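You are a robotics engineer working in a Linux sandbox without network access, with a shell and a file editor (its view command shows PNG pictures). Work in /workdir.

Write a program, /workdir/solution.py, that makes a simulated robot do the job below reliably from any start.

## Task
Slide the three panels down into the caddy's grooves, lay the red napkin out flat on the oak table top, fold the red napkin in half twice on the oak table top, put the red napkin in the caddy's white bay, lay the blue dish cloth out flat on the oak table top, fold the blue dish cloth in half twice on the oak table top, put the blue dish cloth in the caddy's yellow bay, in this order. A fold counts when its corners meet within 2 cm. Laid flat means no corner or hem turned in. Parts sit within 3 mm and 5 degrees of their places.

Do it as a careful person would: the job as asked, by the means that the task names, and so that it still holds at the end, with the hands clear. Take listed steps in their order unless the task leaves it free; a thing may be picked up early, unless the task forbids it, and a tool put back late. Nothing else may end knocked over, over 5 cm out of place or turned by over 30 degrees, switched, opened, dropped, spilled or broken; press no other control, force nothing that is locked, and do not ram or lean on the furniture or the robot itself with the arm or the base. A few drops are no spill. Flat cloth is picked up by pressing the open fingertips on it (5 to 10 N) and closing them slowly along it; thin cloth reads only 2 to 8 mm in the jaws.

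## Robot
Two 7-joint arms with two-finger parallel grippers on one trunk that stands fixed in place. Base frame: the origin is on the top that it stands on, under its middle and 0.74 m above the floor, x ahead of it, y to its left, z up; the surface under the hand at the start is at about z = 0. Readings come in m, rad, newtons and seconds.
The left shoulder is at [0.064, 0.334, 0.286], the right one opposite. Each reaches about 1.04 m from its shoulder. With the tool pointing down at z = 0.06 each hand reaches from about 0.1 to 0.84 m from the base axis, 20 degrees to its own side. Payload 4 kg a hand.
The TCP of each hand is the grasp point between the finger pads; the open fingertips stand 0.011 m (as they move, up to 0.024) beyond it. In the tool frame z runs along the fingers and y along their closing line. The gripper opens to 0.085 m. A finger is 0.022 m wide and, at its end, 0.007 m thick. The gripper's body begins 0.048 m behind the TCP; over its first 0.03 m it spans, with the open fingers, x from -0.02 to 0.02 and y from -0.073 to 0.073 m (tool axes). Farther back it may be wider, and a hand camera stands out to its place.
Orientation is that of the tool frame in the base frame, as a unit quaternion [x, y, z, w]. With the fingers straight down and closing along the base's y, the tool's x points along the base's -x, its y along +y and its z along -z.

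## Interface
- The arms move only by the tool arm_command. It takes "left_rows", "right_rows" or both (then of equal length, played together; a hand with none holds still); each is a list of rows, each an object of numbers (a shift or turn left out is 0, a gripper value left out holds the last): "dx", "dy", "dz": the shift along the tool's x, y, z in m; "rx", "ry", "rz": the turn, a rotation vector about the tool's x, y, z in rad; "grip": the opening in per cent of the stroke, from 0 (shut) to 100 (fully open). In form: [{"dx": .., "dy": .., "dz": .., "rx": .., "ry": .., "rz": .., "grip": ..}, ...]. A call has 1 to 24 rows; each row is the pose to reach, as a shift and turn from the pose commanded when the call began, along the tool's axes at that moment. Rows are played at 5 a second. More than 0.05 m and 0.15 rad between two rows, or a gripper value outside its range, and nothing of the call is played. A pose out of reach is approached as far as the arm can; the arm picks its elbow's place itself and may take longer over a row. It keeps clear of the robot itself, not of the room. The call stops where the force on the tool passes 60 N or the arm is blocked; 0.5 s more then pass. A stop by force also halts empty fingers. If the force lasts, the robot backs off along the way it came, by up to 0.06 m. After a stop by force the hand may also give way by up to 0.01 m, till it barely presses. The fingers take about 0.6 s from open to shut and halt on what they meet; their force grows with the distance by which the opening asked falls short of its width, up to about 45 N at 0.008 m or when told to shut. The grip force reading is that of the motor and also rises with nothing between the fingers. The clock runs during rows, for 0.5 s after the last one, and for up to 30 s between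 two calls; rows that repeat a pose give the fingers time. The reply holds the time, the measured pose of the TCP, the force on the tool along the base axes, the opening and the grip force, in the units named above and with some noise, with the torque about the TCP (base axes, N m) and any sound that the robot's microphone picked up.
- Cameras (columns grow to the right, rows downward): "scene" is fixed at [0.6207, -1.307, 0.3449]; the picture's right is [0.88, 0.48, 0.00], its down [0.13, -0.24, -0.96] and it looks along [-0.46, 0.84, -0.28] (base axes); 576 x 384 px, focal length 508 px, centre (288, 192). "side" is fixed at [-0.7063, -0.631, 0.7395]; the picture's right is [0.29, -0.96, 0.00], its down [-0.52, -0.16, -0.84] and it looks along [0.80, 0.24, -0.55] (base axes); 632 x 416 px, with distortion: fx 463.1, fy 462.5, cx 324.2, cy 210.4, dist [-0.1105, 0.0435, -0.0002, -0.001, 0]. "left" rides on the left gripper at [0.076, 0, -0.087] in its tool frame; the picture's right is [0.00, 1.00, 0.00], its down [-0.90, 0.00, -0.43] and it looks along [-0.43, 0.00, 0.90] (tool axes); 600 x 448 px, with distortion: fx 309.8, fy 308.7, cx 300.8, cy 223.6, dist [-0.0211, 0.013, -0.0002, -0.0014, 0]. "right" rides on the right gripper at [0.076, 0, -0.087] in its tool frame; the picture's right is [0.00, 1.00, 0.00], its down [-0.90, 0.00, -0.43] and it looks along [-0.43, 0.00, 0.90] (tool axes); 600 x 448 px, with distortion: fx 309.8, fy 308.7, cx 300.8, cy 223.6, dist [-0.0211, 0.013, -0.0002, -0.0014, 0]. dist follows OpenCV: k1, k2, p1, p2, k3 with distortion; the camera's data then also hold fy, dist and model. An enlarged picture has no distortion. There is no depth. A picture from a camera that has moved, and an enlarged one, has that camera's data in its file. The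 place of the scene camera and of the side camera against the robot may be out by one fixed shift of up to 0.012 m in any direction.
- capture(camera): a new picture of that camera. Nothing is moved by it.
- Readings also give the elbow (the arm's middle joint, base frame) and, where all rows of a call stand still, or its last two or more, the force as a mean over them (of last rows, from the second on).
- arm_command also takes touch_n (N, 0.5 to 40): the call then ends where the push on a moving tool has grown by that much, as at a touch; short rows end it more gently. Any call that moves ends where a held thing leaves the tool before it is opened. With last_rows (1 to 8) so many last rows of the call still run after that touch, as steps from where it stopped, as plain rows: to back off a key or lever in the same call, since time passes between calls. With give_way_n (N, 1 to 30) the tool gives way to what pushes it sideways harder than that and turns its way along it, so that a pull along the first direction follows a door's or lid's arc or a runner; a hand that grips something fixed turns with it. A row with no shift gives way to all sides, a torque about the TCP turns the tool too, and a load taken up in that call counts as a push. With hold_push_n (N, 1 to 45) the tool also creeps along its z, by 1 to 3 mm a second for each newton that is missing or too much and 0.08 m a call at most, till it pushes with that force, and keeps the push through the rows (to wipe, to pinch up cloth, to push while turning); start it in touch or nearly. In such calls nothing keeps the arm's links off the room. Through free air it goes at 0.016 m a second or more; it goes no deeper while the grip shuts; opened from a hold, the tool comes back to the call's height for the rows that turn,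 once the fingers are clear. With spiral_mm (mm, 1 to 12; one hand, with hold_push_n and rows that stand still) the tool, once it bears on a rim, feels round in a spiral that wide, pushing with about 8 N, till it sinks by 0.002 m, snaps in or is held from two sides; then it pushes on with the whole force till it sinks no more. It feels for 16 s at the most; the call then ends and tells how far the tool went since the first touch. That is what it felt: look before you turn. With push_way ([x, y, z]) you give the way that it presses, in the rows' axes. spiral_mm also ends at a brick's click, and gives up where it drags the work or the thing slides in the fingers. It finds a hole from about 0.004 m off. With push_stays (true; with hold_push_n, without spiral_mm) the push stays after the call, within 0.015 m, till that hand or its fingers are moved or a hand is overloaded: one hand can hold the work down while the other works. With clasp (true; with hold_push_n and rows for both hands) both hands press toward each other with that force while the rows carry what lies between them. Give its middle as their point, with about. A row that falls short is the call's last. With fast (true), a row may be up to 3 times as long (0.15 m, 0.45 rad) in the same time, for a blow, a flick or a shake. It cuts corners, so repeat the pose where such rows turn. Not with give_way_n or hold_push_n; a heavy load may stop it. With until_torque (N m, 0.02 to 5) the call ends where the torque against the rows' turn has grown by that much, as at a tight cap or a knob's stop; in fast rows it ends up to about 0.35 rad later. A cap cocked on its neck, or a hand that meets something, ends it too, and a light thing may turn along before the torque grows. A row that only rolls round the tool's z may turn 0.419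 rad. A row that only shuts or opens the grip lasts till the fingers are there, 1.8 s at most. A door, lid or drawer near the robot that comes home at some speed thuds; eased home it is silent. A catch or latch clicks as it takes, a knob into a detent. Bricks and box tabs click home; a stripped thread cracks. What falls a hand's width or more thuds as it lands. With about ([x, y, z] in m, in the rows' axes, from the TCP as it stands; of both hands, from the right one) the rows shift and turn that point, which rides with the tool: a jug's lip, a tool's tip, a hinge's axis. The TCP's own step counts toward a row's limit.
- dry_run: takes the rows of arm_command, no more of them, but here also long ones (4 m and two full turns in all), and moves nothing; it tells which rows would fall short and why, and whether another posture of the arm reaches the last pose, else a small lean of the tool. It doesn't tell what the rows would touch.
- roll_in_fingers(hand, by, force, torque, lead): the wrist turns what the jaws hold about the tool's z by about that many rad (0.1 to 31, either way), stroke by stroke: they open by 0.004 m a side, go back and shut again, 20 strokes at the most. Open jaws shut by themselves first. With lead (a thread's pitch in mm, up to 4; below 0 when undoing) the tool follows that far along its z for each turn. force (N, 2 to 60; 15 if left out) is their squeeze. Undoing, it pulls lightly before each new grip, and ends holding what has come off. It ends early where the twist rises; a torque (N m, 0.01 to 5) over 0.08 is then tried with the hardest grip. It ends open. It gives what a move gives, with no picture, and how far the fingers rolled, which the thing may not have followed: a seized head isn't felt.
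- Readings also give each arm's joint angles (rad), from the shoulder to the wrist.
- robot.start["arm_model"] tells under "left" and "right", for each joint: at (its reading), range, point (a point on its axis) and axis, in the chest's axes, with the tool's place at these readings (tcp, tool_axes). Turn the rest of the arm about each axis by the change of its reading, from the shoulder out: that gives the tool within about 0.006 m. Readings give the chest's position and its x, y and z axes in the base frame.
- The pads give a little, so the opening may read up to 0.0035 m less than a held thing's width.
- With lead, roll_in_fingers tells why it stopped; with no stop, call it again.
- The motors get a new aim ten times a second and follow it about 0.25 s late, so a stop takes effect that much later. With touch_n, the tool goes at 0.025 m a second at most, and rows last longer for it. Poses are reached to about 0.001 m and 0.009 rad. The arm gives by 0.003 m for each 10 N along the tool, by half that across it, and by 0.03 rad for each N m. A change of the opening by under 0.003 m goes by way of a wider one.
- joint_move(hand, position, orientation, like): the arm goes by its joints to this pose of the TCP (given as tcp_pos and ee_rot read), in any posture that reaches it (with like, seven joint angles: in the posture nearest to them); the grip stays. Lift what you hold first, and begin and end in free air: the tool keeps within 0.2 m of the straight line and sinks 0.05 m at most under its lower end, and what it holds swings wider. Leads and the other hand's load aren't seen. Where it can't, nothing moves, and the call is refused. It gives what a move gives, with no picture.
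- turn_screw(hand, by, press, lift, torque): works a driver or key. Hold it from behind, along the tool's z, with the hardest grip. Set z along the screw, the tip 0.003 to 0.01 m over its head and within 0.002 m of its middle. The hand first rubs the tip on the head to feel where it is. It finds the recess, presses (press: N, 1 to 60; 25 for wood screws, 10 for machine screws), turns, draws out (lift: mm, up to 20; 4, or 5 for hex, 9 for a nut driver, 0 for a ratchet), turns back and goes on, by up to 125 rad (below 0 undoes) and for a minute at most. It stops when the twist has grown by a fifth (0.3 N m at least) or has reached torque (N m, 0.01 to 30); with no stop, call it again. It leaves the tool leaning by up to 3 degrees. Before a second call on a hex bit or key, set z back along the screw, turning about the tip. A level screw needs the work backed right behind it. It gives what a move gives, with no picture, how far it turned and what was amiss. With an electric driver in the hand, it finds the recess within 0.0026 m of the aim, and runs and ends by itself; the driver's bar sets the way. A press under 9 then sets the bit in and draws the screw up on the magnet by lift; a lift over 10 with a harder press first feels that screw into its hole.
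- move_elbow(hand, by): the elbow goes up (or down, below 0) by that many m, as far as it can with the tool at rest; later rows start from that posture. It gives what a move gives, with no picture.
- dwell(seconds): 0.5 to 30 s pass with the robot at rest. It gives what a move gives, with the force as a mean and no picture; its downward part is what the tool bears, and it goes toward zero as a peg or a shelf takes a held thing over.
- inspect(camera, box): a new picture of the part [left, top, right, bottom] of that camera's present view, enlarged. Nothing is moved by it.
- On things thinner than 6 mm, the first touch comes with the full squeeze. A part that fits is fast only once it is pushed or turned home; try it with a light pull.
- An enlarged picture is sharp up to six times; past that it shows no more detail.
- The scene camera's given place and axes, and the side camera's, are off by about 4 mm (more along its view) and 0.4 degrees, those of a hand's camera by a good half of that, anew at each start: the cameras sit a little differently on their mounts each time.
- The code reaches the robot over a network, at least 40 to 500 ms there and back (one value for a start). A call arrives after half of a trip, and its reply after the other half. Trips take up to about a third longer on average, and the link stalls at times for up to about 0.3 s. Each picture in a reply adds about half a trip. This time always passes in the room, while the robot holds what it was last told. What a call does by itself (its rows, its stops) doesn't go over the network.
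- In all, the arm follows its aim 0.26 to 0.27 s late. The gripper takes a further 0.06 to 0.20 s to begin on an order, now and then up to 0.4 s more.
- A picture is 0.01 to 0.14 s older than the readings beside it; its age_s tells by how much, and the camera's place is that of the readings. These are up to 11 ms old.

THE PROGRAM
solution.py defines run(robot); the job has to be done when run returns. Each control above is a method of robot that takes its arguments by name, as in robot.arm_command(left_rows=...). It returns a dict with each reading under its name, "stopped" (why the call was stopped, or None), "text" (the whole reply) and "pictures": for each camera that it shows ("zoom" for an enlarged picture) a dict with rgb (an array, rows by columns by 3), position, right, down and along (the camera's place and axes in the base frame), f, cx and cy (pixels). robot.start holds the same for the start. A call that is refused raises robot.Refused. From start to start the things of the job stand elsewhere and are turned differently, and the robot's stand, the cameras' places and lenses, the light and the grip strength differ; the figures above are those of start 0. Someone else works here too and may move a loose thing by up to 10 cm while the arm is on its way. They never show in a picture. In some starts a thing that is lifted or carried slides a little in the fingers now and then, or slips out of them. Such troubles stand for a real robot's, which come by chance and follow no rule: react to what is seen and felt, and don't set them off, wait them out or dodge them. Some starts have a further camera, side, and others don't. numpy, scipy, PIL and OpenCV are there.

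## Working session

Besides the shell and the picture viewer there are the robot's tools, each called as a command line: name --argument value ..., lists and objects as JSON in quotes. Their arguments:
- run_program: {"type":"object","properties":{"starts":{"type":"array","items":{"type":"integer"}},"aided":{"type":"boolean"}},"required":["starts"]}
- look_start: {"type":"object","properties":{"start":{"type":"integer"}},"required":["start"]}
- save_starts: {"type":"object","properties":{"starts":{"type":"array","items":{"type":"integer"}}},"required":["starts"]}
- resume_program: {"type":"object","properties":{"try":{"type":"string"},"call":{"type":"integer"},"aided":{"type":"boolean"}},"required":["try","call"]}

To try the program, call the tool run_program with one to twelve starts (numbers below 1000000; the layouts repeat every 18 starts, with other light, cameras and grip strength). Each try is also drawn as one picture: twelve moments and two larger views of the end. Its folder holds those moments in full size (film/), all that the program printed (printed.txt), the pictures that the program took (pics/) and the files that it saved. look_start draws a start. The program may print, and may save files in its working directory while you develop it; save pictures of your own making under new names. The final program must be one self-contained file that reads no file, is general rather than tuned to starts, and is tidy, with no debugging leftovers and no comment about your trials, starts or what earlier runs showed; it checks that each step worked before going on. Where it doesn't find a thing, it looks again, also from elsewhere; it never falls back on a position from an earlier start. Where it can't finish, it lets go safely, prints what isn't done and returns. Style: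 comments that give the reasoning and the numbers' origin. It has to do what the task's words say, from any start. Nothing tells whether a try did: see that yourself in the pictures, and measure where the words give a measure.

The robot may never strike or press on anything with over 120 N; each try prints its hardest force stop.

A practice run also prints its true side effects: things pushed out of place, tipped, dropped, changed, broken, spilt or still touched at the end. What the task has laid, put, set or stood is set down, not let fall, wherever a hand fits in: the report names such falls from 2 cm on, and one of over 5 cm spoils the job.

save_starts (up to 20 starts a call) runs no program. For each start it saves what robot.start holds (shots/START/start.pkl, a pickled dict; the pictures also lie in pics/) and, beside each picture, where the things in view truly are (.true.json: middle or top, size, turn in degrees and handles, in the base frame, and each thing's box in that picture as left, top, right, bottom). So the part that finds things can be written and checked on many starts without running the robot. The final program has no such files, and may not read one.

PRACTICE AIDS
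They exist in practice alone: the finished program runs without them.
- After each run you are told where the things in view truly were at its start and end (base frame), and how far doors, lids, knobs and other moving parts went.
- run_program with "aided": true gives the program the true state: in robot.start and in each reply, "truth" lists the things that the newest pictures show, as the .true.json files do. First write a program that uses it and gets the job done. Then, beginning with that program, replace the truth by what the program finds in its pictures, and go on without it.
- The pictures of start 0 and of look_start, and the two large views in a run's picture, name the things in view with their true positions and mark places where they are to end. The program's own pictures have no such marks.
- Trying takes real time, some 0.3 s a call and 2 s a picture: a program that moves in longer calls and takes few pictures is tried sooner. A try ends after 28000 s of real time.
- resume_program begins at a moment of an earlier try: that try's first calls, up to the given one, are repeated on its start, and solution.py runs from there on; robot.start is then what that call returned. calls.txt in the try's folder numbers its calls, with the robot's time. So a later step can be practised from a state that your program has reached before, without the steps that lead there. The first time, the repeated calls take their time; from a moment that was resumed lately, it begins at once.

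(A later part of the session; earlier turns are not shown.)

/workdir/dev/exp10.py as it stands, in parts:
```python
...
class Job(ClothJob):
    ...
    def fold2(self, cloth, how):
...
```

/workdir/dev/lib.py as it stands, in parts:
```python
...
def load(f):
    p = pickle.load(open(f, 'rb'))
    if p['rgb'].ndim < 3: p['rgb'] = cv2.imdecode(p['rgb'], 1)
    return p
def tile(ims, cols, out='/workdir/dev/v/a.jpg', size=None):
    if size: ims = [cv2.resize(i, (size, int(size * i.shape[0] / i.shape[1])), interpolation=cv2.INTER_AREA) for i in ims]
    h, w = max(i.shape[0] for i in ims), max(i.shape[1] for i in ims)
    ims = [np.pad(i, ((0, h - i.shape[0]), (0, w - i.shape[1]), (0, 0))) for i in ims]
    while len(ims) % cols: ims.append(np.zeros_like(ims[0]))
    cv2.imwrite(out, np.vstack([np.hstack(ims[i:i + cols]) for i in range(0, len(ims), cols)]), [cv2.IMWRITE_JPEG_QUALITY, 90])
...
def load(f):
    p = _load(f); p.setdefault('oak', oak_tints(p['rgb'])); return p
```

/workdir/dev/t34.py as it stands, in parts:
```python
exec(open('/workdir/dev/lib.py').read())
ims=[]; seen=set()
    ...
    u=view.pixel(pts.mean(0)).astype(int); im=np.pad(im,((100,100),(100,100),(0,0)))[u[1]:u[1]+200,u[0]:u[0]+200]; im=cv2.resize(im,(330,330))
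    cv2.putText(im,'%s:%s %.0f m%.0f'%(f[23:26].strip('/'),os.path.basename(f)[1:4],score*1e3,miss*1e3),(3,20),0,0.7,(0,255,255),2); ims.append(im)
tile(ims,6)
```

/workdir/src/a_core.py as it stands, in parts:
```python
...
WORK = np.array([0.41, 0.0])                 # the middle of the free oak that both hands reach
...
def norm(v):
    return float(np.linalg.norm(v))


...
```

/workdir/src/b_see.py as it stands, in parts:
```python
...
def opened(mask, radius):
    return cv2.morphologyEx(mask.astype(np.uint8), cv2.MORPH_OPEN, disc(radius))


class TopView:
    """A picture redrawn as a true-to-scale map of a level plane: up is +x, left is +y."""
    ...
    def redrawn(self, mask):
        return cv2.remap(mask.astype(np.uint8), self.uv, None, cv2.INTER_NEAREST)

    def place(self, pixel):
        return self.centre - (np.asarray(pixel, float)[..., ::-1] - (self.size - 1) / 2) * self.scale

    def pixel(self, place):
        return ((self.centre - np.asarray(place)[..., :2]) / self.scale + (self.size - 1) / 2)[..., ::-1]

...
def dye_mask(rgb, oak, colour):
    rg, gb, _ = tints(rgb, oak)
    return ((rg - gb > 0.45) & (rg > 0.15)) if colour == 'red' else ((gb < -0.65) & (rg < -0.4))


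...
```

```bash
cd /workdir; cat src/c_caddy.py; cat src/d_panels.py
```

```text
# ---------------------------------------------------------------------------------------------
# Seeing the caddy and the panels. Their sizes were measured in pictures from above.
# ---------------------------------------------------------------------------------------------

RIM, FLOOR = 0.04, 0.008         # heights of the caddy's walls and of its floor
PITCH = 0.195                    # from groove to groove
POST = 0.013                     # from a groove's middle to the bay's coloured floor
BEAM = 0.1057                    # half the caddy's width
LONG, THICK, TALL = 0.196, 0.009, 0.065      # a panel; its top is level over 80 mm and slopes to 40 mm at the ends
PANEL_CORNERS = np.array([[side * x, y, z - TALL / 2] for x, z in ((LONG / 2, 0), (LONG / 2, 0.04), (0.04, TALL))
                          for side in (-1, 1) for y in (-THICK / 2, THICK / 2)])
STAND = 0.01                     # height of the panels' feet in their stand


def green_mask(picture):
    rg, gb, light = tints(picture['rgb'], picture['oak'])
    return (rg < -0.33) & (gb > -0.27) & (gb < 0.3) & (light < 2.1)


def corrected(picture, error):
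    """The picture's camera, shifted along and turned about its own axes."""
    axes = np.stack([picture[name] for name in ('right', 'down', 'along')], 1)
    right, down, along = (axes @ Rotation.from_rotvec(error[3:]).as_matrix()).T
    return {**picture, 'position': picture['position'] + axes @ error[:3], 'right': right, 'down': down, 'along': along}


def green_ends(picture, pixels, outward, reach):
    """How many pixels outward of each given one the green ends. NaN where no such edge is in reach."""
    steps = np.arange(-reach - 3, reach + 3.1, 0.5)
    uv = (pixels[:, None] + steps[:, None] * outward[:, None]).astype(np.float32)
    green, rgb = (cv2.remap(image.astype(np.float32), uv[..., 0], uv[..., 1], cv2.INTER_LINEAR, borderValue=(np.nan,) * 3)
                  for image in (green_mask(picture), picture['rgb']))
    drops = np.stack([green[:, i - 6:i].mean(1) - green[:, i + 1:i + 7].mean(1) for i in range(6, len(steps) - 6)], 1)
    best = np.argmax(np.nan_to_num(drops) - 0.1 * np.abs(steps[6:-6]) / reach, 1)
    rows = np.arange(len(best))
    # Across the edge one colour blends into the other; the shares add up to its place within a pixel.
    blend = rgb[rows[:, None], best[:, None] + np.arange(1, 12)]
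    change = blend[:, :1] - blend[:, -1:]
    share = ((blend - blend[:, -1:]) * change).sum(2) / ((change ** 2).sum(2) + 1)
    place = steps[best + 1] + 0.5 * (np.clip(share, 0, 1).sum(1) - 0.5)
    return np.where(drops[rows, best] > 0.6, place, np.nan)


class Body:
    """A green thing of known shape that stands at xy, with its length along `yaw`."""

    def __init__(self, xy, yaw):
        self.xy, self.yaw, self.match = np.array(xy, float), yaw, 0.0

    @property
    def along(self):
        return direction(self.yaw)

    def placed(self, points):
        points = np.asarray(points, float)
        level = self.xy + points[..., :1] * self.along + points[..., 1:2] * perp(self.along)
        return np.concatenate([level, points[..., 2:]], -1)

    def solids(self):
        """The corners of each of its blocks, in the base frame."""
        return [self.placed([[x, y, z] for x in xs for y in ys for z in (0, top)]) for xs, ys, top in self.blocks]

    def height(self, xy):
        """Its height at these places, with a margin of 1.5 mm round each block."""
        x, y = (xy - self.xy) @ self.along, (xy - self.xy) @ perp(self.along)
        return np.max([top * (np.abs(x - np.mean(xs)) < np.ptp(xs) / 2 + 0.0015) * (np.abs(y - np.mean(ys)) < np.ptp(ys) / 2 + 0.0015)
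                       for xs, ys, top in self.blocks], 0)

    def edge_points(self, picture, reach):
        """Points along the edges (own frame), where the picture shows them, the normals there, and the share found."""
        points, pixels, normals = [], [], []
        for a, b, inside in self.edges(picture):
            line = np.linspace(a, b, max(4, int(norm(np.subtract(a, b)) / 0.005)) + 2)[1:-1]
            uv = project(picture, self.placed(line))
            normal = perp(unit(uv[-1] - uv[0]))
            normal *= np.sign(normal @ (uv[0] - project(picture, self.placed(inside))))
            points, pixels, normals = points + list(line), pixels + list(uv), normals + [normal] * len(line)
        points, pixels, normals = np.array(points), np.array(pixels), np.array(normals)
        shift = green_ends(picture, pixels, normals, reach)
        shown = ((pixels > 6) & (pixels < np.array(picture['rgb'].shape[1::-1]) - 7)).all(1)
        found = shown & np.isfinite(shift)
        return points[found], (pixels + shift[:, None] * normals)[found], normals[found], found.sum() / max(shown.sum(), 20)

    def fit(self, pictures, calibrate=False):
        """Moves the body till its edges lie on the pictures'. Returns the camera's error, if asked to find it."""
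        error = np.zeros(6)
        for reach in (20, 8, 3):
            views = [self.edge_points(corrected(picture, error), reach) for picture in pictures]
            self.match = min(view[3] for view in views)
            if self.match < 0.1:
                break
            first = np.r_[self.xy, self.yaw, np.zeros(6 * calibrate)]
            # What the edges leave open stays as it was. The camera's mount is good to 3 mm and 0.3 degrees.
            spread = np.r_[0.03, 0.03, 0.2, [0.003] * 3, [0.005] * 3][:len(first)]

            def misfit(step):
                values = first + step * spread
                self.xy, self.yaw, error[:len(values) - 3] = values[:2], values[2], values[3:]
                off = np.concatenate([((project(corrected(picture, error), self.placed(points)) - pixels) * normals).sum(1)
                                      for picture, (points, pixels, normals, _) in zip(pictures, views)])
                return np.r_[np.arcsinh(off / 0.5), 2 * step]      # arcsinh tames the false edges
            misfit(least_squares(misfit, np.zeros(len(first))).x)
        return error


class Caddy(Body):
    """Its length runs from the white bay to the yellow one."""

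    # Blocks (x range, y range, top): the sills, the walls and the posts are green; the last is the floor.
    blocks = ([((x - POST, x + POST), (-BEAM, BEAM), FLOOR) for x in (-PITCH, 0, PITCH)]
              + [((-PITCH, PITCH), (side * 0.096, side * BEAM), RIM) for side in (-1, 1)]
              + [((x - POST, x + POST), (side * 0.085, side * BEAM), RIM) for x in (-PITCH, 0, PITCH) for side in (-1, 1)]
              + [((-PITCH, PITCH), (-BEAM, BEAM), FLOOR)])

    @classmethod
    def find(cls, picture, xy):
        view = TopView(picture, xy, 0.4, FLOOR, 0.002)
        rg, gb, light = tints(view.rgb, picture['oak'])
        bordered = cv2.dilate(opened(view.redrawn(green_mask(picture)), 1), disc(3)) > 0
        middles = []
        for floor in ((gb < -0.27) & (gb > -0.6) & (light > 1.6) | dye_mask(view.rgb, picture['oak'], 'red'),      # the napkin may lie in it
                      (gb > 0.35) & (rg < 0.1)):
            count, labels, stats, centres = cv2.connectedComponentsWithStats(opened(floor & view.seen, 2))
            bays = [i for i in range(1, count) if stats[i, 4] * view.scale ** 2 > 0.012 and bordered[labels == i].sum() > 50]
            if not bays:
                return None
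            middles.append(view.place(centres[max(bays, key=lambda i: stats[i, 4])]))
        return cls(np.mean(middles, 0), heading(middles[1] - middles[0])) if abs(norm(middles[1] - middles[0]) - PITCH) < 0.05 else None

    def edges(self, picture):
        """The walls' outer rims against the oak, and the green sills against the bays' floors."""
        rims = [([-0.2, y, RIM], [0.2, y, RIM], [0, 0, RIM]) for y in (-BEAM, BEAM)]
        sills = [([x + side * POST, -0.065, FLOOR], [x + side * POST, 0.065, FLOOR], [x, 0, FLOOR])
                 for x, side in ((-PITCH, 1), (0, -1), (0, 1), (PITCH, -1))]
        return rims + sills

    def groove(self, index):
        return self.xy + index * PITCH * self.along

    def bay(self, colour):
        return self.groove(-0.5 if colour == 'red' else 0.5)


class Panel(Body):
    """A panel standing on its long edge, with its foot at the given height."""

    def __init__(self, xy, yaw, foot=STAND):
        super().__init__(xy, yaw)
        self.foot, self.corners = foot, PANEL_CORNERS + [0, 0, foot + TALL / 2]
        self.blocks = [((-LONG / 2, LONG / 2), (-THICK / 2, THICK / 2), foot + TALL)]

    def edges(self, picture):
        """The upper part of the outline; the stand's rails hide the foot."""
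        ring = self.corners[cv2.convexHull(project(picture, self.placed(self.corners)).astype(np.float32), returnPoints=False)[:, 0]]
        middle = self.corners.mean(0)
        return [(a, b, middle) for a, b in zip(ring, np.roll(ring, 1, 0)) if min(a[2], b[2]) > self.foot + 0.01]

    def solids(self):
        return [self.placed(self.corners)]


class Stand(Body):
    """The wooden stand: a plate with a pair of rails for each of its three slots, 46 mm apart."""

    blocks = [((-0.1, 0.1), (-0.07, 0.07), STAND)] + [((-0.075, 0.075), (y - 0.013, y + 0.013), 0.024) for y in (-0.046, 0, 0.046)]


def shadow(picture, solids):
    """The mask that convex solids cover in a picture."""
    mask = np.zeros(picture['rgb'].shape[:2], np.uint8)
    for corners in solids:
        cv2.fillConvexPoly(mask, cv2.convexHull((16 * project(picture, corners)).astype(np.int32)), 1, shift=4)
    return mask


def other_green(picture, solids):
    """The green in a picture that the known solids do not account for."""
    return green_mask(picture) & (cv2.dilate(shadow(picture, solids), disc(3)) == 0)


def green_patches(picture, xy, solids, z):
    """Middle, length (a vector), width and area of each patch of other green near xy, taken to be at height z."""
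    view = TopView(picture, xy, 0.35, z)
    patches = []
    for contour in cv2.findContours(opened(view.redrawn(other_green(picture, solids)), 2), cv2.RETR_EXTERNAL, cv2.CHAIN_APPROX_SIMPLE)[0]:
        box = view.place(cv2.boxPoints(cv2.minAreaRect(contour)))
        width, length = sorted((box[1] - box[0], box[2] - box[1]), key=norm)
        patches.append((box.mean(0), length, norm(width), cv2.contourArea(contour) * view.scale ** 2))
    return sorted(patches, key=lambda patch: -patch[3])


def fit_fallen(pictures, solids, xy, yaw):
    """Middle and axes (length, thickness, foot to top) of a panel that lies anyhow near xy.

    It takes the pose whose outline covers the most of the other green, and the least of what is
    not green, in all pictures. Returns also the share of that green which it covers."""
    worth = [other_green(picture, solids) - 0.7 * ~green_mask(picture) for picture in pictures]
    sums = [np.pad(np.cumsum(image, 1), ((0, 0), (1, 0))).astype(np.float32) for image in worth]

    def pose(v):
        return at(xy, 0.025) + 0.01 * v[:3], Rotation.from_euler('ZYX', [yaw + 0.1 * v[3], 0.1 * v[4], 0.3 * v[5]]).as_matrix()

    def cost(v):
        middle, axes = pose(v)
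        corners = middle + PANEL_CORNERS @ axes.T
        total = 0.0
        for picture, running in zip(pictures, sums):      # the sum over a convex outline, from each row's running sum
            ring = cv2.convexHull(project(picture, corners).astype(np.float32))[:, 0]
            sides, rows = np.roll(ring, -1, 0) - ring, np.arange(len(running))[:, None]
            columns = ring[:, 0] + 0.5 + (rows - ring[:, 1]) * sides[:, 0] / np.where(sides[:, 1] == 0, 1e-4, sides[:, 1])
            left, right = columns[:, sides[:, 1] < 0].max(1), columns[:, sides[:, 1] >= 0].min(1)
            ends = np.stack([left, np.maximum(left, right)], 1).clip(0, running.shape[1] - 1).astype(np.float32)
            total += np.diff(cv2.remap(running, ends, np.hstack([rows, rows]).astype(np.float32), cv2.INTER_LINEAR)).sum()
        return 3e5 * max(0.0, -corners[:, 2].min()) - total

    def search(v, rounds):
        simplex = np.vstack([v, v + np.eye(6)])
        return minimize(cost, v, method='Nelder-Mead', options={'initial_simplex': simplex, 'maxfev': rounds, 'xatol': 0.02, 'fatol': 2})

    tries = [search(np.array([0, 0, 0.5, 0, 0, roll / 0.3]), 250) for roll in np.arange(8) * np.pi / 4]
    for _ in range(2):
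        tries = [search(result.x, 350) for result in sorted(tries, key=lambda result: result.fun)[:3]]
    best = min(tries, key=lambda result: result.fun)
    return pose(best.x) + (-best.fun / max(1, sum((image > 0).sum() for image in worth)),)
# ---------------------------------------------------------------------------------------------
# Panels. Only the right hand reaches the caddy.
# ---------------------------------------------------------------------------------------------

GRIP_HEIGHT = TALL - 0.02        # TCP above a held panel's foot: the fingertips stay 6 mm above the stand's rails
PASS = 0.028                     # opening that passes over a panel and between its neighbours
OVERVIEWS = ((0.17, -0.66), (0.2, -0.8), (0.32, -0.5), (0.05, -0.6), (0.45, -0.7), (0.4, -0.2), (0.4, 0.1))
CLEAR_SPOT = np.array([0.42, -0.12])      # free oak, where a panel is set down to be taken anew


def gripper_points(gap):
    """Points on fingers, knuckles and camera housing (tool frame), at that opening."""
    tip, half = finger_length(gap), gap / 2
    slabs = [(0.011, half, half + 0.007, tip), (0.011, half, half + 0.009, tip - 0.015), (0.011, half, half + 0.016, tip - 0.033),
             (0.02, half, half + 0.03, -0.04), (0.02, 0.0, 0.073, -0.055)]
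    points = [[x, side * y, z] for wide, inner, outer, z in slabs for side in (-1, 1)
              for x in np.linspace(-wide, wide, 5) for y in np.linspace(inner, outer, 4)]
    return np.array(points + [[x, y, -0.06] for x in (0.05, 0.08, 0.11) for y in (-0.03, 0, 0.03)])


class PanelJob:
    """Slides the three panels into the caddy's grooves."""

    def __init__(self, arms):
        self.arms, self.caddy, self.stand = arms, None, None
        self.filled, self.standing = set(), []
        self.drags, self.missed, self.nudged = 0, False, False
        self.dice = np.random.default_rng(0)      # so that a second attempt is not the first one over again

    def look(self, xy, height=0.5, yaw=np.pi / 2):
        picture = self.arms.look_down('right', xy, height, yaw if xy[1] < -0.3 else np.pi)
        show(picture, 'look', True)  #DEV
        return picture

    def find_caddy(self):
        """Finds the caddy. Views half a turn apart also tell how the hand camera sits on its mount."""
        for xy in OVERVIEWS:
            pictures = [self.look(xy, 0.6)]
            caddy = Caddy.find(pictures[0], xy)
            if caddy is not None:
                pictures += [self.look(caddy.xy, 0.5, 1.45 * np.pi), self.look(caddy.xy - 0.04 * Y)]
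                error = caddy.fit(pictures, calibrate=True)
                if caddy.match > 0.5:
                    self.caddy = caddy
                    self.arms.camera_error['right'] = self.arms.camera_error.get('right', 0) + error
< truncated lines 270-343 >
...ip(0)]}, step=0.01, touch_n=5)
        if self.arms.pose('right').p[2] > grip(0.003).p[2]:
            raise Trouble('the fingers met something')
        self.arms.move({'right': [grip(0, gap) for gap in (0.02, 0.012, 0, 0)]})
        if not self.holds('right', THICK):
            raise Trouble('the grip missed the panel')
        self.standing.remove(panel)
        self.arms.move({'right': grip(0.03)}, step=0.015)

    def slide_in(self, index, lean):
        """One end first, as there is about 0.5 mm of play and a push on one end turns the panel in the pads.

        The end under the camera goes in 8 mm lower and 5 mm short of its groove's back. Drawn up to
        that back, it brings the other end over its groove. The loose caddy yields by what is left."""
        arms = self.arms
        yaw = np.pi / 2 + wrap(self.caddy.yaw, np.pi)
        out, tilt = -direction(yaw), 0.04
        corner = self.caddy.groove(index) + (LONG / 2 - 0.005) * out

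        def pose(z, aside=0.0, swing=0.0, tilt=tilt):
            """With the leading corner at height z, and the other end swung round it."""
            u = turned(out, swing / LONG)
            return Pose(at(corner + aside * perp(out) - (LONG / 2 - GRIP_HEIGHT * tilt) * u, z + GRIP_HEIGHT + LONG / 2 * tilt),
                        yaw + swing / LONG, (lean + tilt) * u)

        def height():
            return arms.pose('right').p[2] - pose(0).p[2]

        def lower(z):
            return arms.move({'right': pose(z)}, step=0.004, touch_n=1.8)

        def twist():
            return np.array(arms.reading['right_ft_torque'][:2]) @ perp(out)

        sweep = np.array([0.25, 0.5, 0.75, 1, 1, 0.65, 0.35, 0, -0.25, -0.5, -0.75, -1, -1, -0.5, 0, 0])
        arms.travel({'right': pose(RIM + 0.05)})
        dev_carry(self)  #DEV
        arms.move({'right': pose(RIM + 0.05)})
        if self.caddy.edge_points(arms.picture('right'), 4)[3] < 0.4:
            raise Trouble('the caddy is not where it was')
        rim = None      # the height at which the second end rests on the rim
        for attempt in range(9):
            # A weak grip lets the panel turn before a touch is felt, so the torque is heeded too.
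            if not lower(RIM - 0.016 if rim is None else rim - 0.007) and abs(twist()) < 0.1:
                break
            arms.bear('right', [arms.pose('right')] * 4, 2)
            z = height()
            if z > RIM + 0.008:
                raise Trouble('the panel has slid down in the fingers')
            say('slide', attempt, 'z %.1f T %.2f' % (1e3 * (z - RIM), twist()))  #DEV
            if twist() < -0.08:       # the leading end bears: feel sideways for its groove
                arms.bear('right', [pose(z, aside=(0.002 + 0.0003 * attempt) * s) for s in sweep], 2)
            elif twist() > 0.06 or z < RIM - 0.008:
                if rim is not None:
                    arms.bear('right', [pose(z, swing=(0.002 + 0.0003 * attempt) * s) for s in sweep], 2)
                    if height() < rim - 0.004:
                        break
                rim, z = z if rim is None else rim, z + 0.001
                arms.move({'right': pose(z)})
                start, corner = arms.pose('right').p[:2], corner + 0.011 * out
                arms.move({'right': pose(z)}, step=0.0012, touch_n=2)
                corner = corner + ((arms.pose('right').p[:2] - start) @ out - 0.011) * out
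                say('  drawn %.1f' % (1e3 * (arms.pose('right').p[:2] - start) @ out))  #DEV
        else:
            raise Trouble('the panel does not enter')
        arms.move({'right': [pose(height(), tilt=0), pose(FLOOR - 0.005, tilt=0)]}, step=0.004, touch_n=10)
        true_panel(arms, 'seat')  #DEV
        self.release('right', PASS)

    def release(self, hand, gap):
        now = self.arms.pose(hand)
        half_way = (gap + self.arms.width(hand)) / 2
        self.arms.move({hand: [now.but(gap=half_way), now.but(gap=gap), now, now.but(p=now.p - 0.05 * now.R[:, 2])]}, step=0.025)

    def lift(self, hand):
        """A panel weighs 1 N; one that pulls harder is fast in the caddy, and is let go of."""
        start = self.arms.pose(hand)
        if self.arms.move({hand: start.but(rise=0.05)}, step=0.005, touch_n=4):
            state(self.arms, 'lift')  #DEV
            self.arms.move({hand: start}, step=0.005)
            self.release(hand, min(self.arms.width(hand) + 0.02, STROKE))
            raise Trouble('the panel is stuck')

    def set_down(self, hand, pose, gap):
        """Takes what the hand holds to that pose, lowers it till it bears and lets go."""
        self.arms.travel({hand: pose.but(z=0.13), OTHER[hand]: ASIDE[OTHER[hand]]})
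        self.arms.move({hand: pose.but(z=0.022)}, step=0.005, touch_n=8)
        self.release(hand, gap)

    def grips_on_fallen(self, middle, axes):
        """Grips on a panel that lies anyhow: over its foot and top edge, or on its faces.

        Each is (cost, how far the hand would run into things, pose, width, whether ready to hand over)."""
        along, normal, up = axes.T
        around = [self.caddy] + self.known() + [self.stand] * (self.stand is not None)
        grips = []
        for closing, width, down, reach, depths in ((up, TALL, normal, THICK / 2, (0.024, 0.016, 0.011, 0.0075)),
                                                    (normal, THICK, up, TALL / 2, (0.035, 0.027, 0.02))):
            down, gap = -down * np.sign(down[2]), min(width + 0.018, STROKE)
            points = gripper_points(gap)
            roll = np.clip(np.arctan2(closing[2], -down[2]), -0.5, 0.5)      # what would set the fingers upright
            for x, pitch, turn, depth, side in product((0, 0.02, -0.02, 0.034, -0.034, 0.045, -0.045), (0, 0.3, -0.3),
                                                       (0, roll / 2, roll), depths, (1, -1)):
                y = side * (np.cos(turn) * closing + np.sin(turn) * down)
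                z = np.cos(pitch) * (np.cos(turn) * down - np.sin(turn) * closing) + np.sin(pitch) * along
                tips = middle + x * along + (depth - reach + abs(np.sin(turn)) * width / 2) * z
                pose = Pose.from_axes(tips - finger_length(gap) * z, np.stack([np.cross(y, z), y, z], 1), gap)
                low = yaw_range('right', pose)[0]
                pose = pose.but(yaw=low + (pose.yaw - low) % (2 * np.pi))
                if z[2] < -0.6 and all(reachable('right', p) for p in (pose, pose.but(z=CRUISE))):
                    body = pose.p + points @ pose.R.T
                    sunk = max(0.0, (np.max([thing.height(body[:, :2]) for thing in around], 0) - body[:, 2]).max())
                    # Flat, with its top edge at the tool's -y and gripped off its middle, it leaves room for the left hand.
                    ready = width == TALL and side < 0 and pitch == turn == 0 and abs(x) == 0.034 and abs(normal[2]) > 0.99
                    grips.append((300 * sunk + 10 * abs(x) + abs(pitch) + abs(turn) + z[2] - 10 * depth - ready, sunk, pose, width, ready))
        return grips

    def drag_free(self, middle, axes):
        """Presses shut fingertips on a panel that leaves the jaws no room, and draws it toward more room."""
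        offset = middle[:2] - self.caddy.xy
        aside, along = offset @ perp(self.caddy.along), unit(axes[:2, 0]) * np.sign(axes[0, 0])
        if abs(aside) < BEAM:
            way = [0.03 * unit(self.caddy.groove(0.5 * np.sign(offset @ self.caddy.along)) - middle[:2])]
        else:       # out of the lane between caddy and stand, then away from the caddy
            out = max(0.04, 0.27 - middle[0]) * along
            way = [out, out + 0.03 * np.sign(aside) * perp(self.caddy.along)]
        pose = fingertips(middle, middle[2], np.pi + wrap(heading(along), np.pi), gap=0.0)
        self.arms.travel({'right': pose.but(rise=0.04)})
        self.arms.move({'right': pose.but(rise=-0.005)}, step=0.005, touch_n=3)
        self.arms.bear('right', [self.arms.pose('right').but(shift=shift) for shift in [0 * X] + way], 5, step=0.008)

    def rescue(self, patch):
        """Gets a panel that has fallen or jammed a step nearer to standing on clear oak. Returns where to look next."""
        xy, length = patch[:2]
        pictures = [self.look(xy + shift, 0.45) for shift in (-0.11 * X - 0.03 * Y, 0.11 * X - 0.03 * Y, 0.1 * Y)]
        middle, axes, share = fit_fallen(pictures, self.known_green(), xy, heading(length))
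        for index in {-1, 0, 1} - self.filled:      # it may have dropped right into a groove
            if norm(middle - at(self.caddy.groove(index), FLOOR + TALL / 2)) < 0.02 and self.is_seated(index):
                self.filled.add(index)
                return []
        if share < 0.6:
            raise Trouble('something green is there, but no panel')
        grips, self.nudged = self.grips_on_fallen(middle, axes), True      # the caddy is loose, and may shift in the rescue
        dev_fallen(self, pictures, middle, axes, share, grips)  #DEV
        _, sunk, pose, width, ready = min(grips, key=lambda grip: grip[0] + 0.05 * self.dice.random(), default=(0, 1, 0, 0, 0))
        if sunk > 0.003 + 0.004 * self.drags or self.missed:
            self.drags, self.missed = self.drags + 1, False
            self.drag_free(middle, axes)
            return [self.arms.pose('right').p[:2]]
        back, self.missed = -pose.R[:, 2], True
        self.arms.travel({'right': pose.but(p=pose.p + 0.06 * back)})
        beyond = np.clip((pose.p - middle) @ back + 0.001 + (TALL - width) / 2, 0.002, 0.01)      # deeper, if there is room after all
        self.arms.move({'right': [pose.but(p=pose.p + 0.02 * back), pose.but(p=pose.p - beyond * back)]}, step=0.006, touch_n=5)
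        now = self.arms.pose('right')
        self.arms.move({'right': [now.but(p=now.p + (0.001 + finger_length(max(gap, width)) - finger_length(pose.gap)) * back, gap=gap)
                                  for gap in (pose.gap - 0.006, pose.gap - 0.012, width, width - 0.015, width - 0.015)]})
        state(self.arms, 'rescue grip')  #DEV
        if self.arms.width('right') < max(width - 0.01, 0.004) or self.arms.width('right') > width + 0.006:
            self.release('right', pose.gap)
            raise Trouble('the grip missed the panel')
        self.drags, self.missed = 0, False
        self.lift('right')
        if ready:
            self.hand_over(pose.R.T @ (middle - now.p))
        elif width == TALL:      # laid flat on clear oak, it is ready for that grip
            self.set_down('right', Pose(at(CLEAR_SPOT, 0), np.pi, gap=None).but(lean=self.level_lean(pose.R.T @ axes[:, 1])), STROKE)
        else:                    # held upright it just stands; held upside down it is tipped over
            self.set_down('right', Pose(at(CLEAR_SPOT, 0), np.pi, UPRIGHT if axes[2, 2] > 0 else 0.5 * Y), 0.06)
        return [CLEAR_SPOT]

    @staticmethod
    def level_lean(normal):
        """The lean at which a hand at yaw pi holds a panel level, given the panel's normal in the tool frame."""
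        return np.array([normal[0], -normal[1]]) * np.sign(normal[2])

    def hand_over(self, middle):
        """The right hand turns a panel that it holds by its edges upright; the left takes it and stands it up."""
        upright = Pose(at(CLEAR_SPOT + 0.09 * Y, 0.15), np.pi, -np.pi / 2 * Y)
        self.arms.travel({'right': upright.but(z=CRUISE, lean=UPRIGHT), 'left': ASIDE['left']})
        self.arms.move({'right': upright})
        p, R = self.arms.frame('right')
        spot = p + R @ (middle + [0.021 * np.sign(middle[0]), 0, 0])      # 55 mm from the right hand's finger
        grip = Pose(at(spot, spot[2] - TALL / 2 + GRIP_HEIGHT), np.pi, gap=0.035)
        self.arms.move({'left': [grip.but(shift=0.12 * Y, rise=0.08), grip.but(rise=0.06)]})
        self.arms.move({'left': grip}, step=0.01, touch_n=5)
        self.arms.move({'left': [self.arms.pose('left').but(gap=gap) for gap in (0.025, 0.015, 0, 0)]})
        state(self.arms, 'handed')  #DEV
        if not self.holds('left', THICK):
            raise Trouble('the left hand missed the panel')
        self.release('right', STROKE)
        self.arms.move({'right': [upright.but(shift=-0.12 * Y), ASIDE['right'].but(z=0.2, yaw=np.pi)]})
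        self.set_down('left', Pose(at(CLEAR_SPOT + 0.06 * Y, 0), np.pi), 0.05)

    def free_hands(self):
        """After trouble: an empty hand makes way, and what a hand still holds is set down on clear oak."""
        holding = [hand for hand in HANDS if self.holds_something(hand)]
        if len(holding) == 2:
            self.release(holding.pop(), STROKE)
        for hand in holding:
            other = self.arms.pose(OTHER[hand])
            self.arms.move({OTHER[hand]: other.but(shift=0.06 * SIDE[OTHER[hand]] * Y, z=max(other.p[2], CRUISE))})
            if self.arms.pose(hand).p[2] < 0.1:
                self.lift(hand)
            self.set_down(hand, Pose(at(CLEAR_SPOT, 0), np.pi), min(self.arms.width(hand) + 0.04, STROKE))

    def fill_next(self):
        """Takes the standing panel nearest to hand to the free groove nearest to the robot. Returns where to look next."""
        index = min({-1, 0, 1} - self.filled, key=lambda index: self.caddy.groove(index)[0])
        if self.nudged:
            self.look_at_caddy()
        yaw = np.pi / 2 + wrap(self.caddy.yaw, np.pi)
        # Close to its own base the arm needs the wrist tipped outward, in the panel's plane.
        lean = next((lean for lean in np.arange(0, 0.6, 0.05)
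                     if reachable('right', Pose(at(self.caddy.groove(index), 0.06), yaw, -lean * direction(yaw)))), 0.0)
        self.take(min(self.standing, key=lambda panel: (panel.foot, norm(panel.xy - self.caddy.xy))), lean)
        self.slide_in(index, lean)
        if not self.is_seated(index):
            return [self.caddy.groove(0.0 if index else 0.7)]
        self.filled.add(index)
        return []

    def run(self):
        places, upset = [np.array(OVERVIEWS[1])], False
        for _ in range(24):
            try:
                if upset:
                    self.free_hands()
                    self.arms.park()
                if self.caddy is None:
                    self.find_caddy()
                elif upset:
                    self.look_at_caddy()
                upset = False
                patch = self.survey(places + [np.array(xy) for xy in OVERVIEWS]) if places or not self.standing else None
                places = self.fill_next() if patch is None else self.rescue(patch)
                if len(self.filled) == 3:
                    return
            except Trouble as trouble:
                say('TROUBLE', trouble); state(self.arms, 'grip force %s' % self.arms.reading['right_grip_force'])  #DEV
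                places, upset = [self.arms.pose('right').p[:2]] * (not self.holds_something('right')) + [CLEAR_SPOT], True
        raise GiveUp('%d of the panels are in their grooves' % len(self.filled))
```

```bash
cd /workdir; cat dev/lib.py | head -40; grep -h 'BAY' runs/02[34]_start*/log.txt | sed 's/^#[0-9]* t=[0-9]* //' | sort | uniq | awk '{print $3,$5,$6,$8,$9}' | column -c 200; echo; grep 'fold2 folds' runs/02[34]_start*/log.txt | sed 's/runs.0//; s/.log.txt.*RESULT//' | cut -c1-110
```

```text
import glob, pickle, os, sys
src = '\n\n'.join(open(f).read() for f in sorted(glob.glob('/workdir/src/*.py')))
exec(compile(src, 'src', 'exec'))
_cwd = os.getcwd(); os.chdir('/tmp'); exec(open('/workdir/dev/hooks.py').read()); os.chdir(_cwd)
def load(f):
    p = pickle.load(open(f, 'rb'))
    if p['rgb'].ndim < 3: p['rgb'] = cv2.imdecode(p['rgb'], 1)
    return p
def tile(ims, cols, out='/workdir/dev/v/a.jpg', size=None):
    if size: ims = [cv2.resize(i, (size, int(size * i.shape[0] / i.shape[1])), interpolation=cv2.INTER_AREA) for i in ims]
    h, w = max(i.shape[0] for i in ims), max(i.shape[1] for i in ims)
    ims = [np.pad(i, ((0, h - i.shape[0]), (0, w - i.shape[1]), (0, 0))) for i in ims]
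    while len(ims) % cols: ims.append(np.zeros_like(ims[0]))
    cv2.imwrite(out, np.vstack([np.hstack(ims[i:i + cols]) for i in range(0, len(ims), cols)]), [cv2.IMWRITE_JPEG_QUALITY, 90])
_load = load
def load(f):
    p = _load(f); p.setdefault('oak', oak_tints(p['rgb'])); return p

23_start73 022_redfold2 folds 2 A186 s 138 136 135 136 m 5 5 0 7 b 13 11 7 9 g3
23_start73 040_bluefold2 folds 2 A195 s 135 136 141 147 m 8 -1 1 4 b 9 8 6 7 g1
23_start73 057_bluefold2 folds -1 A215 s 162 143 149 142 m 13 7 10 6 b 10 13 18 6 g3
23_start73 073_bluefold2 folds 2 A195 s 137 138 138 143 m 5 1 2 3 b 8 9 6 7 g1
23_start74 021_redfold2 folds 2 A190 s 137 135 138 140 m 7 1 2 3 b 10 10 8 10 g2
23_start74 042_bluefold2 folds 2 A205 s 145 139 143 144 m 7 2 1 3 b 11 11 9 9 g1
23_start76 021_redfold2 folds 2 A187 s 133 132 140 139 m 3 -1 0 3 b 8 12 6 7 g2
23_start76 046_bluefold2 folds 2 A198 s 147 138 134 143 m 9 2 2 4 b 15 9 8 10 g2
23_start77 020_redfold2 folds 2 A190 s 140 136 137 136 m 3 3 1 2 b 10 12 8 8 g2
23_start77 039_bluefold2 folds 2 A196 s 137 138 137 144 m 5 1 1 3 b 7 8 6 9 g2
23_start77 059_redfold2 folds 2 A187 s 137 134 140 136 m 4 4 -0 4 b 9 11 7 8 g2
23_start78 020_redfold2 folds 2 A187 s 135 133 139 138 m 3 2 -2 3 b 12 10 6 8 g3
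23_start78 051_bluefold2 folds 2 A196 s 136 142 139 143 m 1 3 1 6 b 7 10 6 7 g2
23_start79 022_redfold2 folds 2 A188 s 134 135 140 138 m 6 2 1 4 b 16 10 8 8 g2
23_start79 049_bluefold2 folds 2 A195 s 137 139 141 140 m 2 2 3 5 b 6 11 7 9 g2
23_start79 076_bluefold2 folds 2 A189 s 134 134 141 145 m 13 5 3 4 b 15 13 7 9 g2
23_start80 025_redfold2 folds 2 A182 s 135 133 130 137 m 2 -0 1 3 b 9 10 8 10 g3
23_start80 045_bluefold2 folds 2 A199 s 144 133 142 144 m 9 -0 1 5 b 11 8 10 10 g2
23_start80 071_bluefold2 folds -1 A200 s 139 133 138 156 m 11 3 2 4 b 36 8 6 7 g3
23_start80 083_bluefold2 folds 2 A193 s 134 141 135 141 m -6 5 -1 5 b 6 8 7 9 g3
23_start81 043_redfold2 folds 2 A189 s 136 136 140 135 m 3 3 2 3 b 11 13 8 10 g2
23_start81 065_bluefold2 folds 2 A197 s 139 140 138 144 m 6 4 0 3 b 11 7 7 8 g1
23_start82 024_redfold2 folds 2 A191 s 135 134 140 143 m 5 1 -1 5 b 10 11 7 9 g3
23_start82 046_bluefold2 folds 2 A190 s 132 137 140 141 m 3 3 0 5 b 9 9 7 8 g1
23_start82 066_redfold2 folds 2 A190 s 142 140 132 138 m 7 2 6 1 b 11 11 11 7 g4
23_start83 031_redfold2 folds -1 A197 s 155 133 137 142 m 19 4 2 4 b 17 10 8 10 g5
23_start83 052_redfold2 folds -1 A196 s 138 130 139 162 m 7 3 -2 20 b 12 11 9 7 g2
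23_start83 070_redfold2 folds -1 A212 s 156 143 128 186 m 28 9 0 16 b 10 11 20 10 g13
24_start84 027_redfold2 folds 2 A188 s 153 135 134 129 m 5 9 4 1 b 7 8 8 9 g3
24_start86 029_redfold2 folds -1 A200 s 162 132 139 134 m 4 5 8 0 b 10 11 16 9 g5
24_start87 028_redfold2 folds 2 A185 s 138 132 129 140 m 7 1 0 1 b 17 10 9 10 g2
24_start88 030_redfold2 folds 2 A188 s 140 134 133 137 m 4 3 0 0 b 10 9 9 10 g3
24_start90 029_redfold2 folds 2 A188 s 139 131 136 136 m 4 -0 0 1 b 10 10 7 10 g2
24_start91 026_redfold2 folds 2 A190 s 137 135 138 137 m 3 3 1 3 b 14 10 9 8 g1
24_start92 037_redfold2 folds 2 A187 s 140 131 136 138 m 3 2 -0 7 b 8 9 7 12 g4
24_start93 047_redfold2 folds 2 A190 s 135 136 139 139 m 6 3 1 2 b 9 15 9 8 g2
24_start94 031_redfold2 folds 2 A176 s 134 134 142 123 m 4 4 3 5 b 16 8 7 7 g6
24_start95 025_redfold2 folds -1 A198 bash: column: command not found
```

```bash
cd /workdir; python3 dev/t34.py; ls dev/v | head
```

```text
a.jpg
b.jpg
left_all.jpg
right_all.jpg
scene_all.jpg
side_all.jpg
```

View /workdir/dev/v/a.jpg

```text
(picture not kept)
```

```bash
cd /workdir; grep 'BAY' runs/02[34]_start*/log.txt | sed 's/runs.0//; s/.log.txt.*BAY//' | cut -c1-70 | paste - -
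```

```text
23_start73 extent 69 sides 127 137 middle [0.001, -0.002]	23_start73 extent 88 sides 135 147 middle [0.012, -0.017]
23_start73 extent 69 sides 137 127 middle [0.001, -0.002]	23_start73 extent 81 sides 144 138 middle [0.008, -0.016]
23_start74 extent 75 sides 137 125 middle [0.006, -0.012]	23_start74 extent 82 sides 133 144 middle [-0.006, -0.012]
23_start74 extent 75 sides 137 126 middle [0.006, -0.012]	23_start76 extent 92 sides 128 137 middle [0.01, -0.018]
23_start76 extent 87 sides 135 141 middle [-0.002, -0.005]	23_start76 extent 92 sides 128 137 middle [0.01, -0.018]
23_start77 extent 78 sides 147 138 middle [-0.004, -0.002]	23_start77 extent 76 sides 139 136 middle [0.003, -0.011]
23_start77 extent 78 sides 147 138 middle [-0.004, -0.002]	23_start77 extent 72 sides 130 135 middle [0.002, -0.006]
23_start78 extent 77 sides 135 137 middle [-0.0, -0.0]	23_start78 extent 74 sides 142 134 middle [0.002, -0.016]
23_start78 extent 77 sides 136 136 middle [-0.001, -0.001]	23_start79 extent 75 sides 142 139 middle [0.002, -0.003]
23_start79 extent 71 sides 140 128 middle [0.007, -0.007]	23_start79 extent 75 sides 142 139 middle [0.002, -0.002]
23_start79 extent 82 sides 151 104 middle [0.008, -0.004]	23_start80 extent 87 sides 138 132 middle [0.007, -0.013]
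23_start80 extent 81 sides 131 148 middle [-0.006, -0.008]	23_start80 extent 87 sides 138 131 middle [0.007, -0.013]
23_start80 extent 94 sides 145 137 middle [0.005, -0.025]	23_start81 extent 84 sides 136 153 middle [0.005, -0.002]
23_start81 extent 77 sides 133 139 middle [0.004, -0.008]	23_start81 extent 84 sides 137 153 middle [0.005, -0.002]
23_start82 extent 85 sides 136 154 middle [0.0, -0.004]	23_start82 extent 75 sides 135 135 middle [-0.001, -0.008]
23_start82 extent 84 sides 135 153 middle [0.0, -0.004]	23_start82 extent 101 sides 137 141 middle [-0.012, -0.033]
24_start84 extent 82 sides 135 148 middle [-0.006, -0.008]	24_start87 extent 72 sides 136 138 middle [-0.005, -0.007]
24_start88 extent 85 sides 138 140 middle [0.001, -0.01]	24_start90 extent 82 sides 136 129 middle [-0.004, -0.019]
24_start91 extent 119 sides 123 184 middle [-0.01, 0.02]	24_start93 extent 127 sides 156 203 middle [-0.006, 0.035]
24_start94 extent 71 sides 130 141 middle [-0.001, -0.001]	
```

```bash
cd /workdir; cat > dev/t35.py <<'EOF'
exec(open('/workdir/dev/lib.py').read())
ims=[]
pat=sys.argv[1] if len(sys.argv)>1 else '02[34]'
for f in sorted(glob.glob('/workdir/runs/%s_start*/p*fold2.pkl'%pat)):
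    p=load(f); col='red' if 'red' in os.path.basename(f) else 'blue'
    view=TopView(p,WORK,0.15)
    dye=opened(view.redrawn(dye_mask(p['rgb'],p['oak'],col)),2)
    if dye.sum()<1000: continue
    pts=view.place(np.argwhere(dye)[:,::-1])
    hull=cv2.fillConvexPoly(np.zeros_like(dye),cv2.convexHull(np.argwhere(dye)[:,::-1].astype(np.int32)),1)
    depth=cv2.distanceTransform(hull,cv2.DIST_L2,5); inner=cv2.distanceTransform(dye,cv2.DIST_L2,5)
    shade=np.log(cv2.GaussianBlur(view.rgb.max(2).astype(np.float32),(0,0),1.0)+8)
    slope=np.hypot(cv2.Sobel(shade,cv2.CV_32F,1,0),cv2.Sobel(shade,cv2.CV_32F,0,1))/8
    d=np.array([-1,-1])
    box=cv2.boxPoints(cv2.minAreaRect((pts*1000).astype(np.float32)))/1000; corner=box[np.argmax(box@d)]
    rows,cols=np.mgrid[:view.size,:view.size]; near=np.linalg.norm(view.place(np.stack([cols,rows],-1))-corner,axis=2)<0.055
    m=near&(depth>9)&(inner>4)
    v=np.sort(slope[m])[::-1]; score=v[min(25,len(v)-1)] if len(v) else 0
    miss=np.linalg.norm(pts-corner,axis=1).min()
    im=np.clip(view.rgb*1.5,0,255).astype(np.uint8)[:,:,::-1].copy(); im[m&(slope>0.02)]=(0,255,0)
    u=view.pixel(pts.mean(0)).astype(int); im=np.pad(im,((100,100),(100,100),(0,0)))[u[1]:u[1]+200,u[0]:u[0]+200]; im=cv2.resize(im,(280,280))
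    cv2.putText(im,'%s:%s %.0f m%.0f'%(f[23:26].strip('/'),os.path.basename(f)[1:4],score*1e3,miss*1e3),(3,20),0,0.7,(0,255,255),2); ims.append(im)
tile(ims,7)
EOF
python3 dev/t35.py
```

```text
(no output)
```

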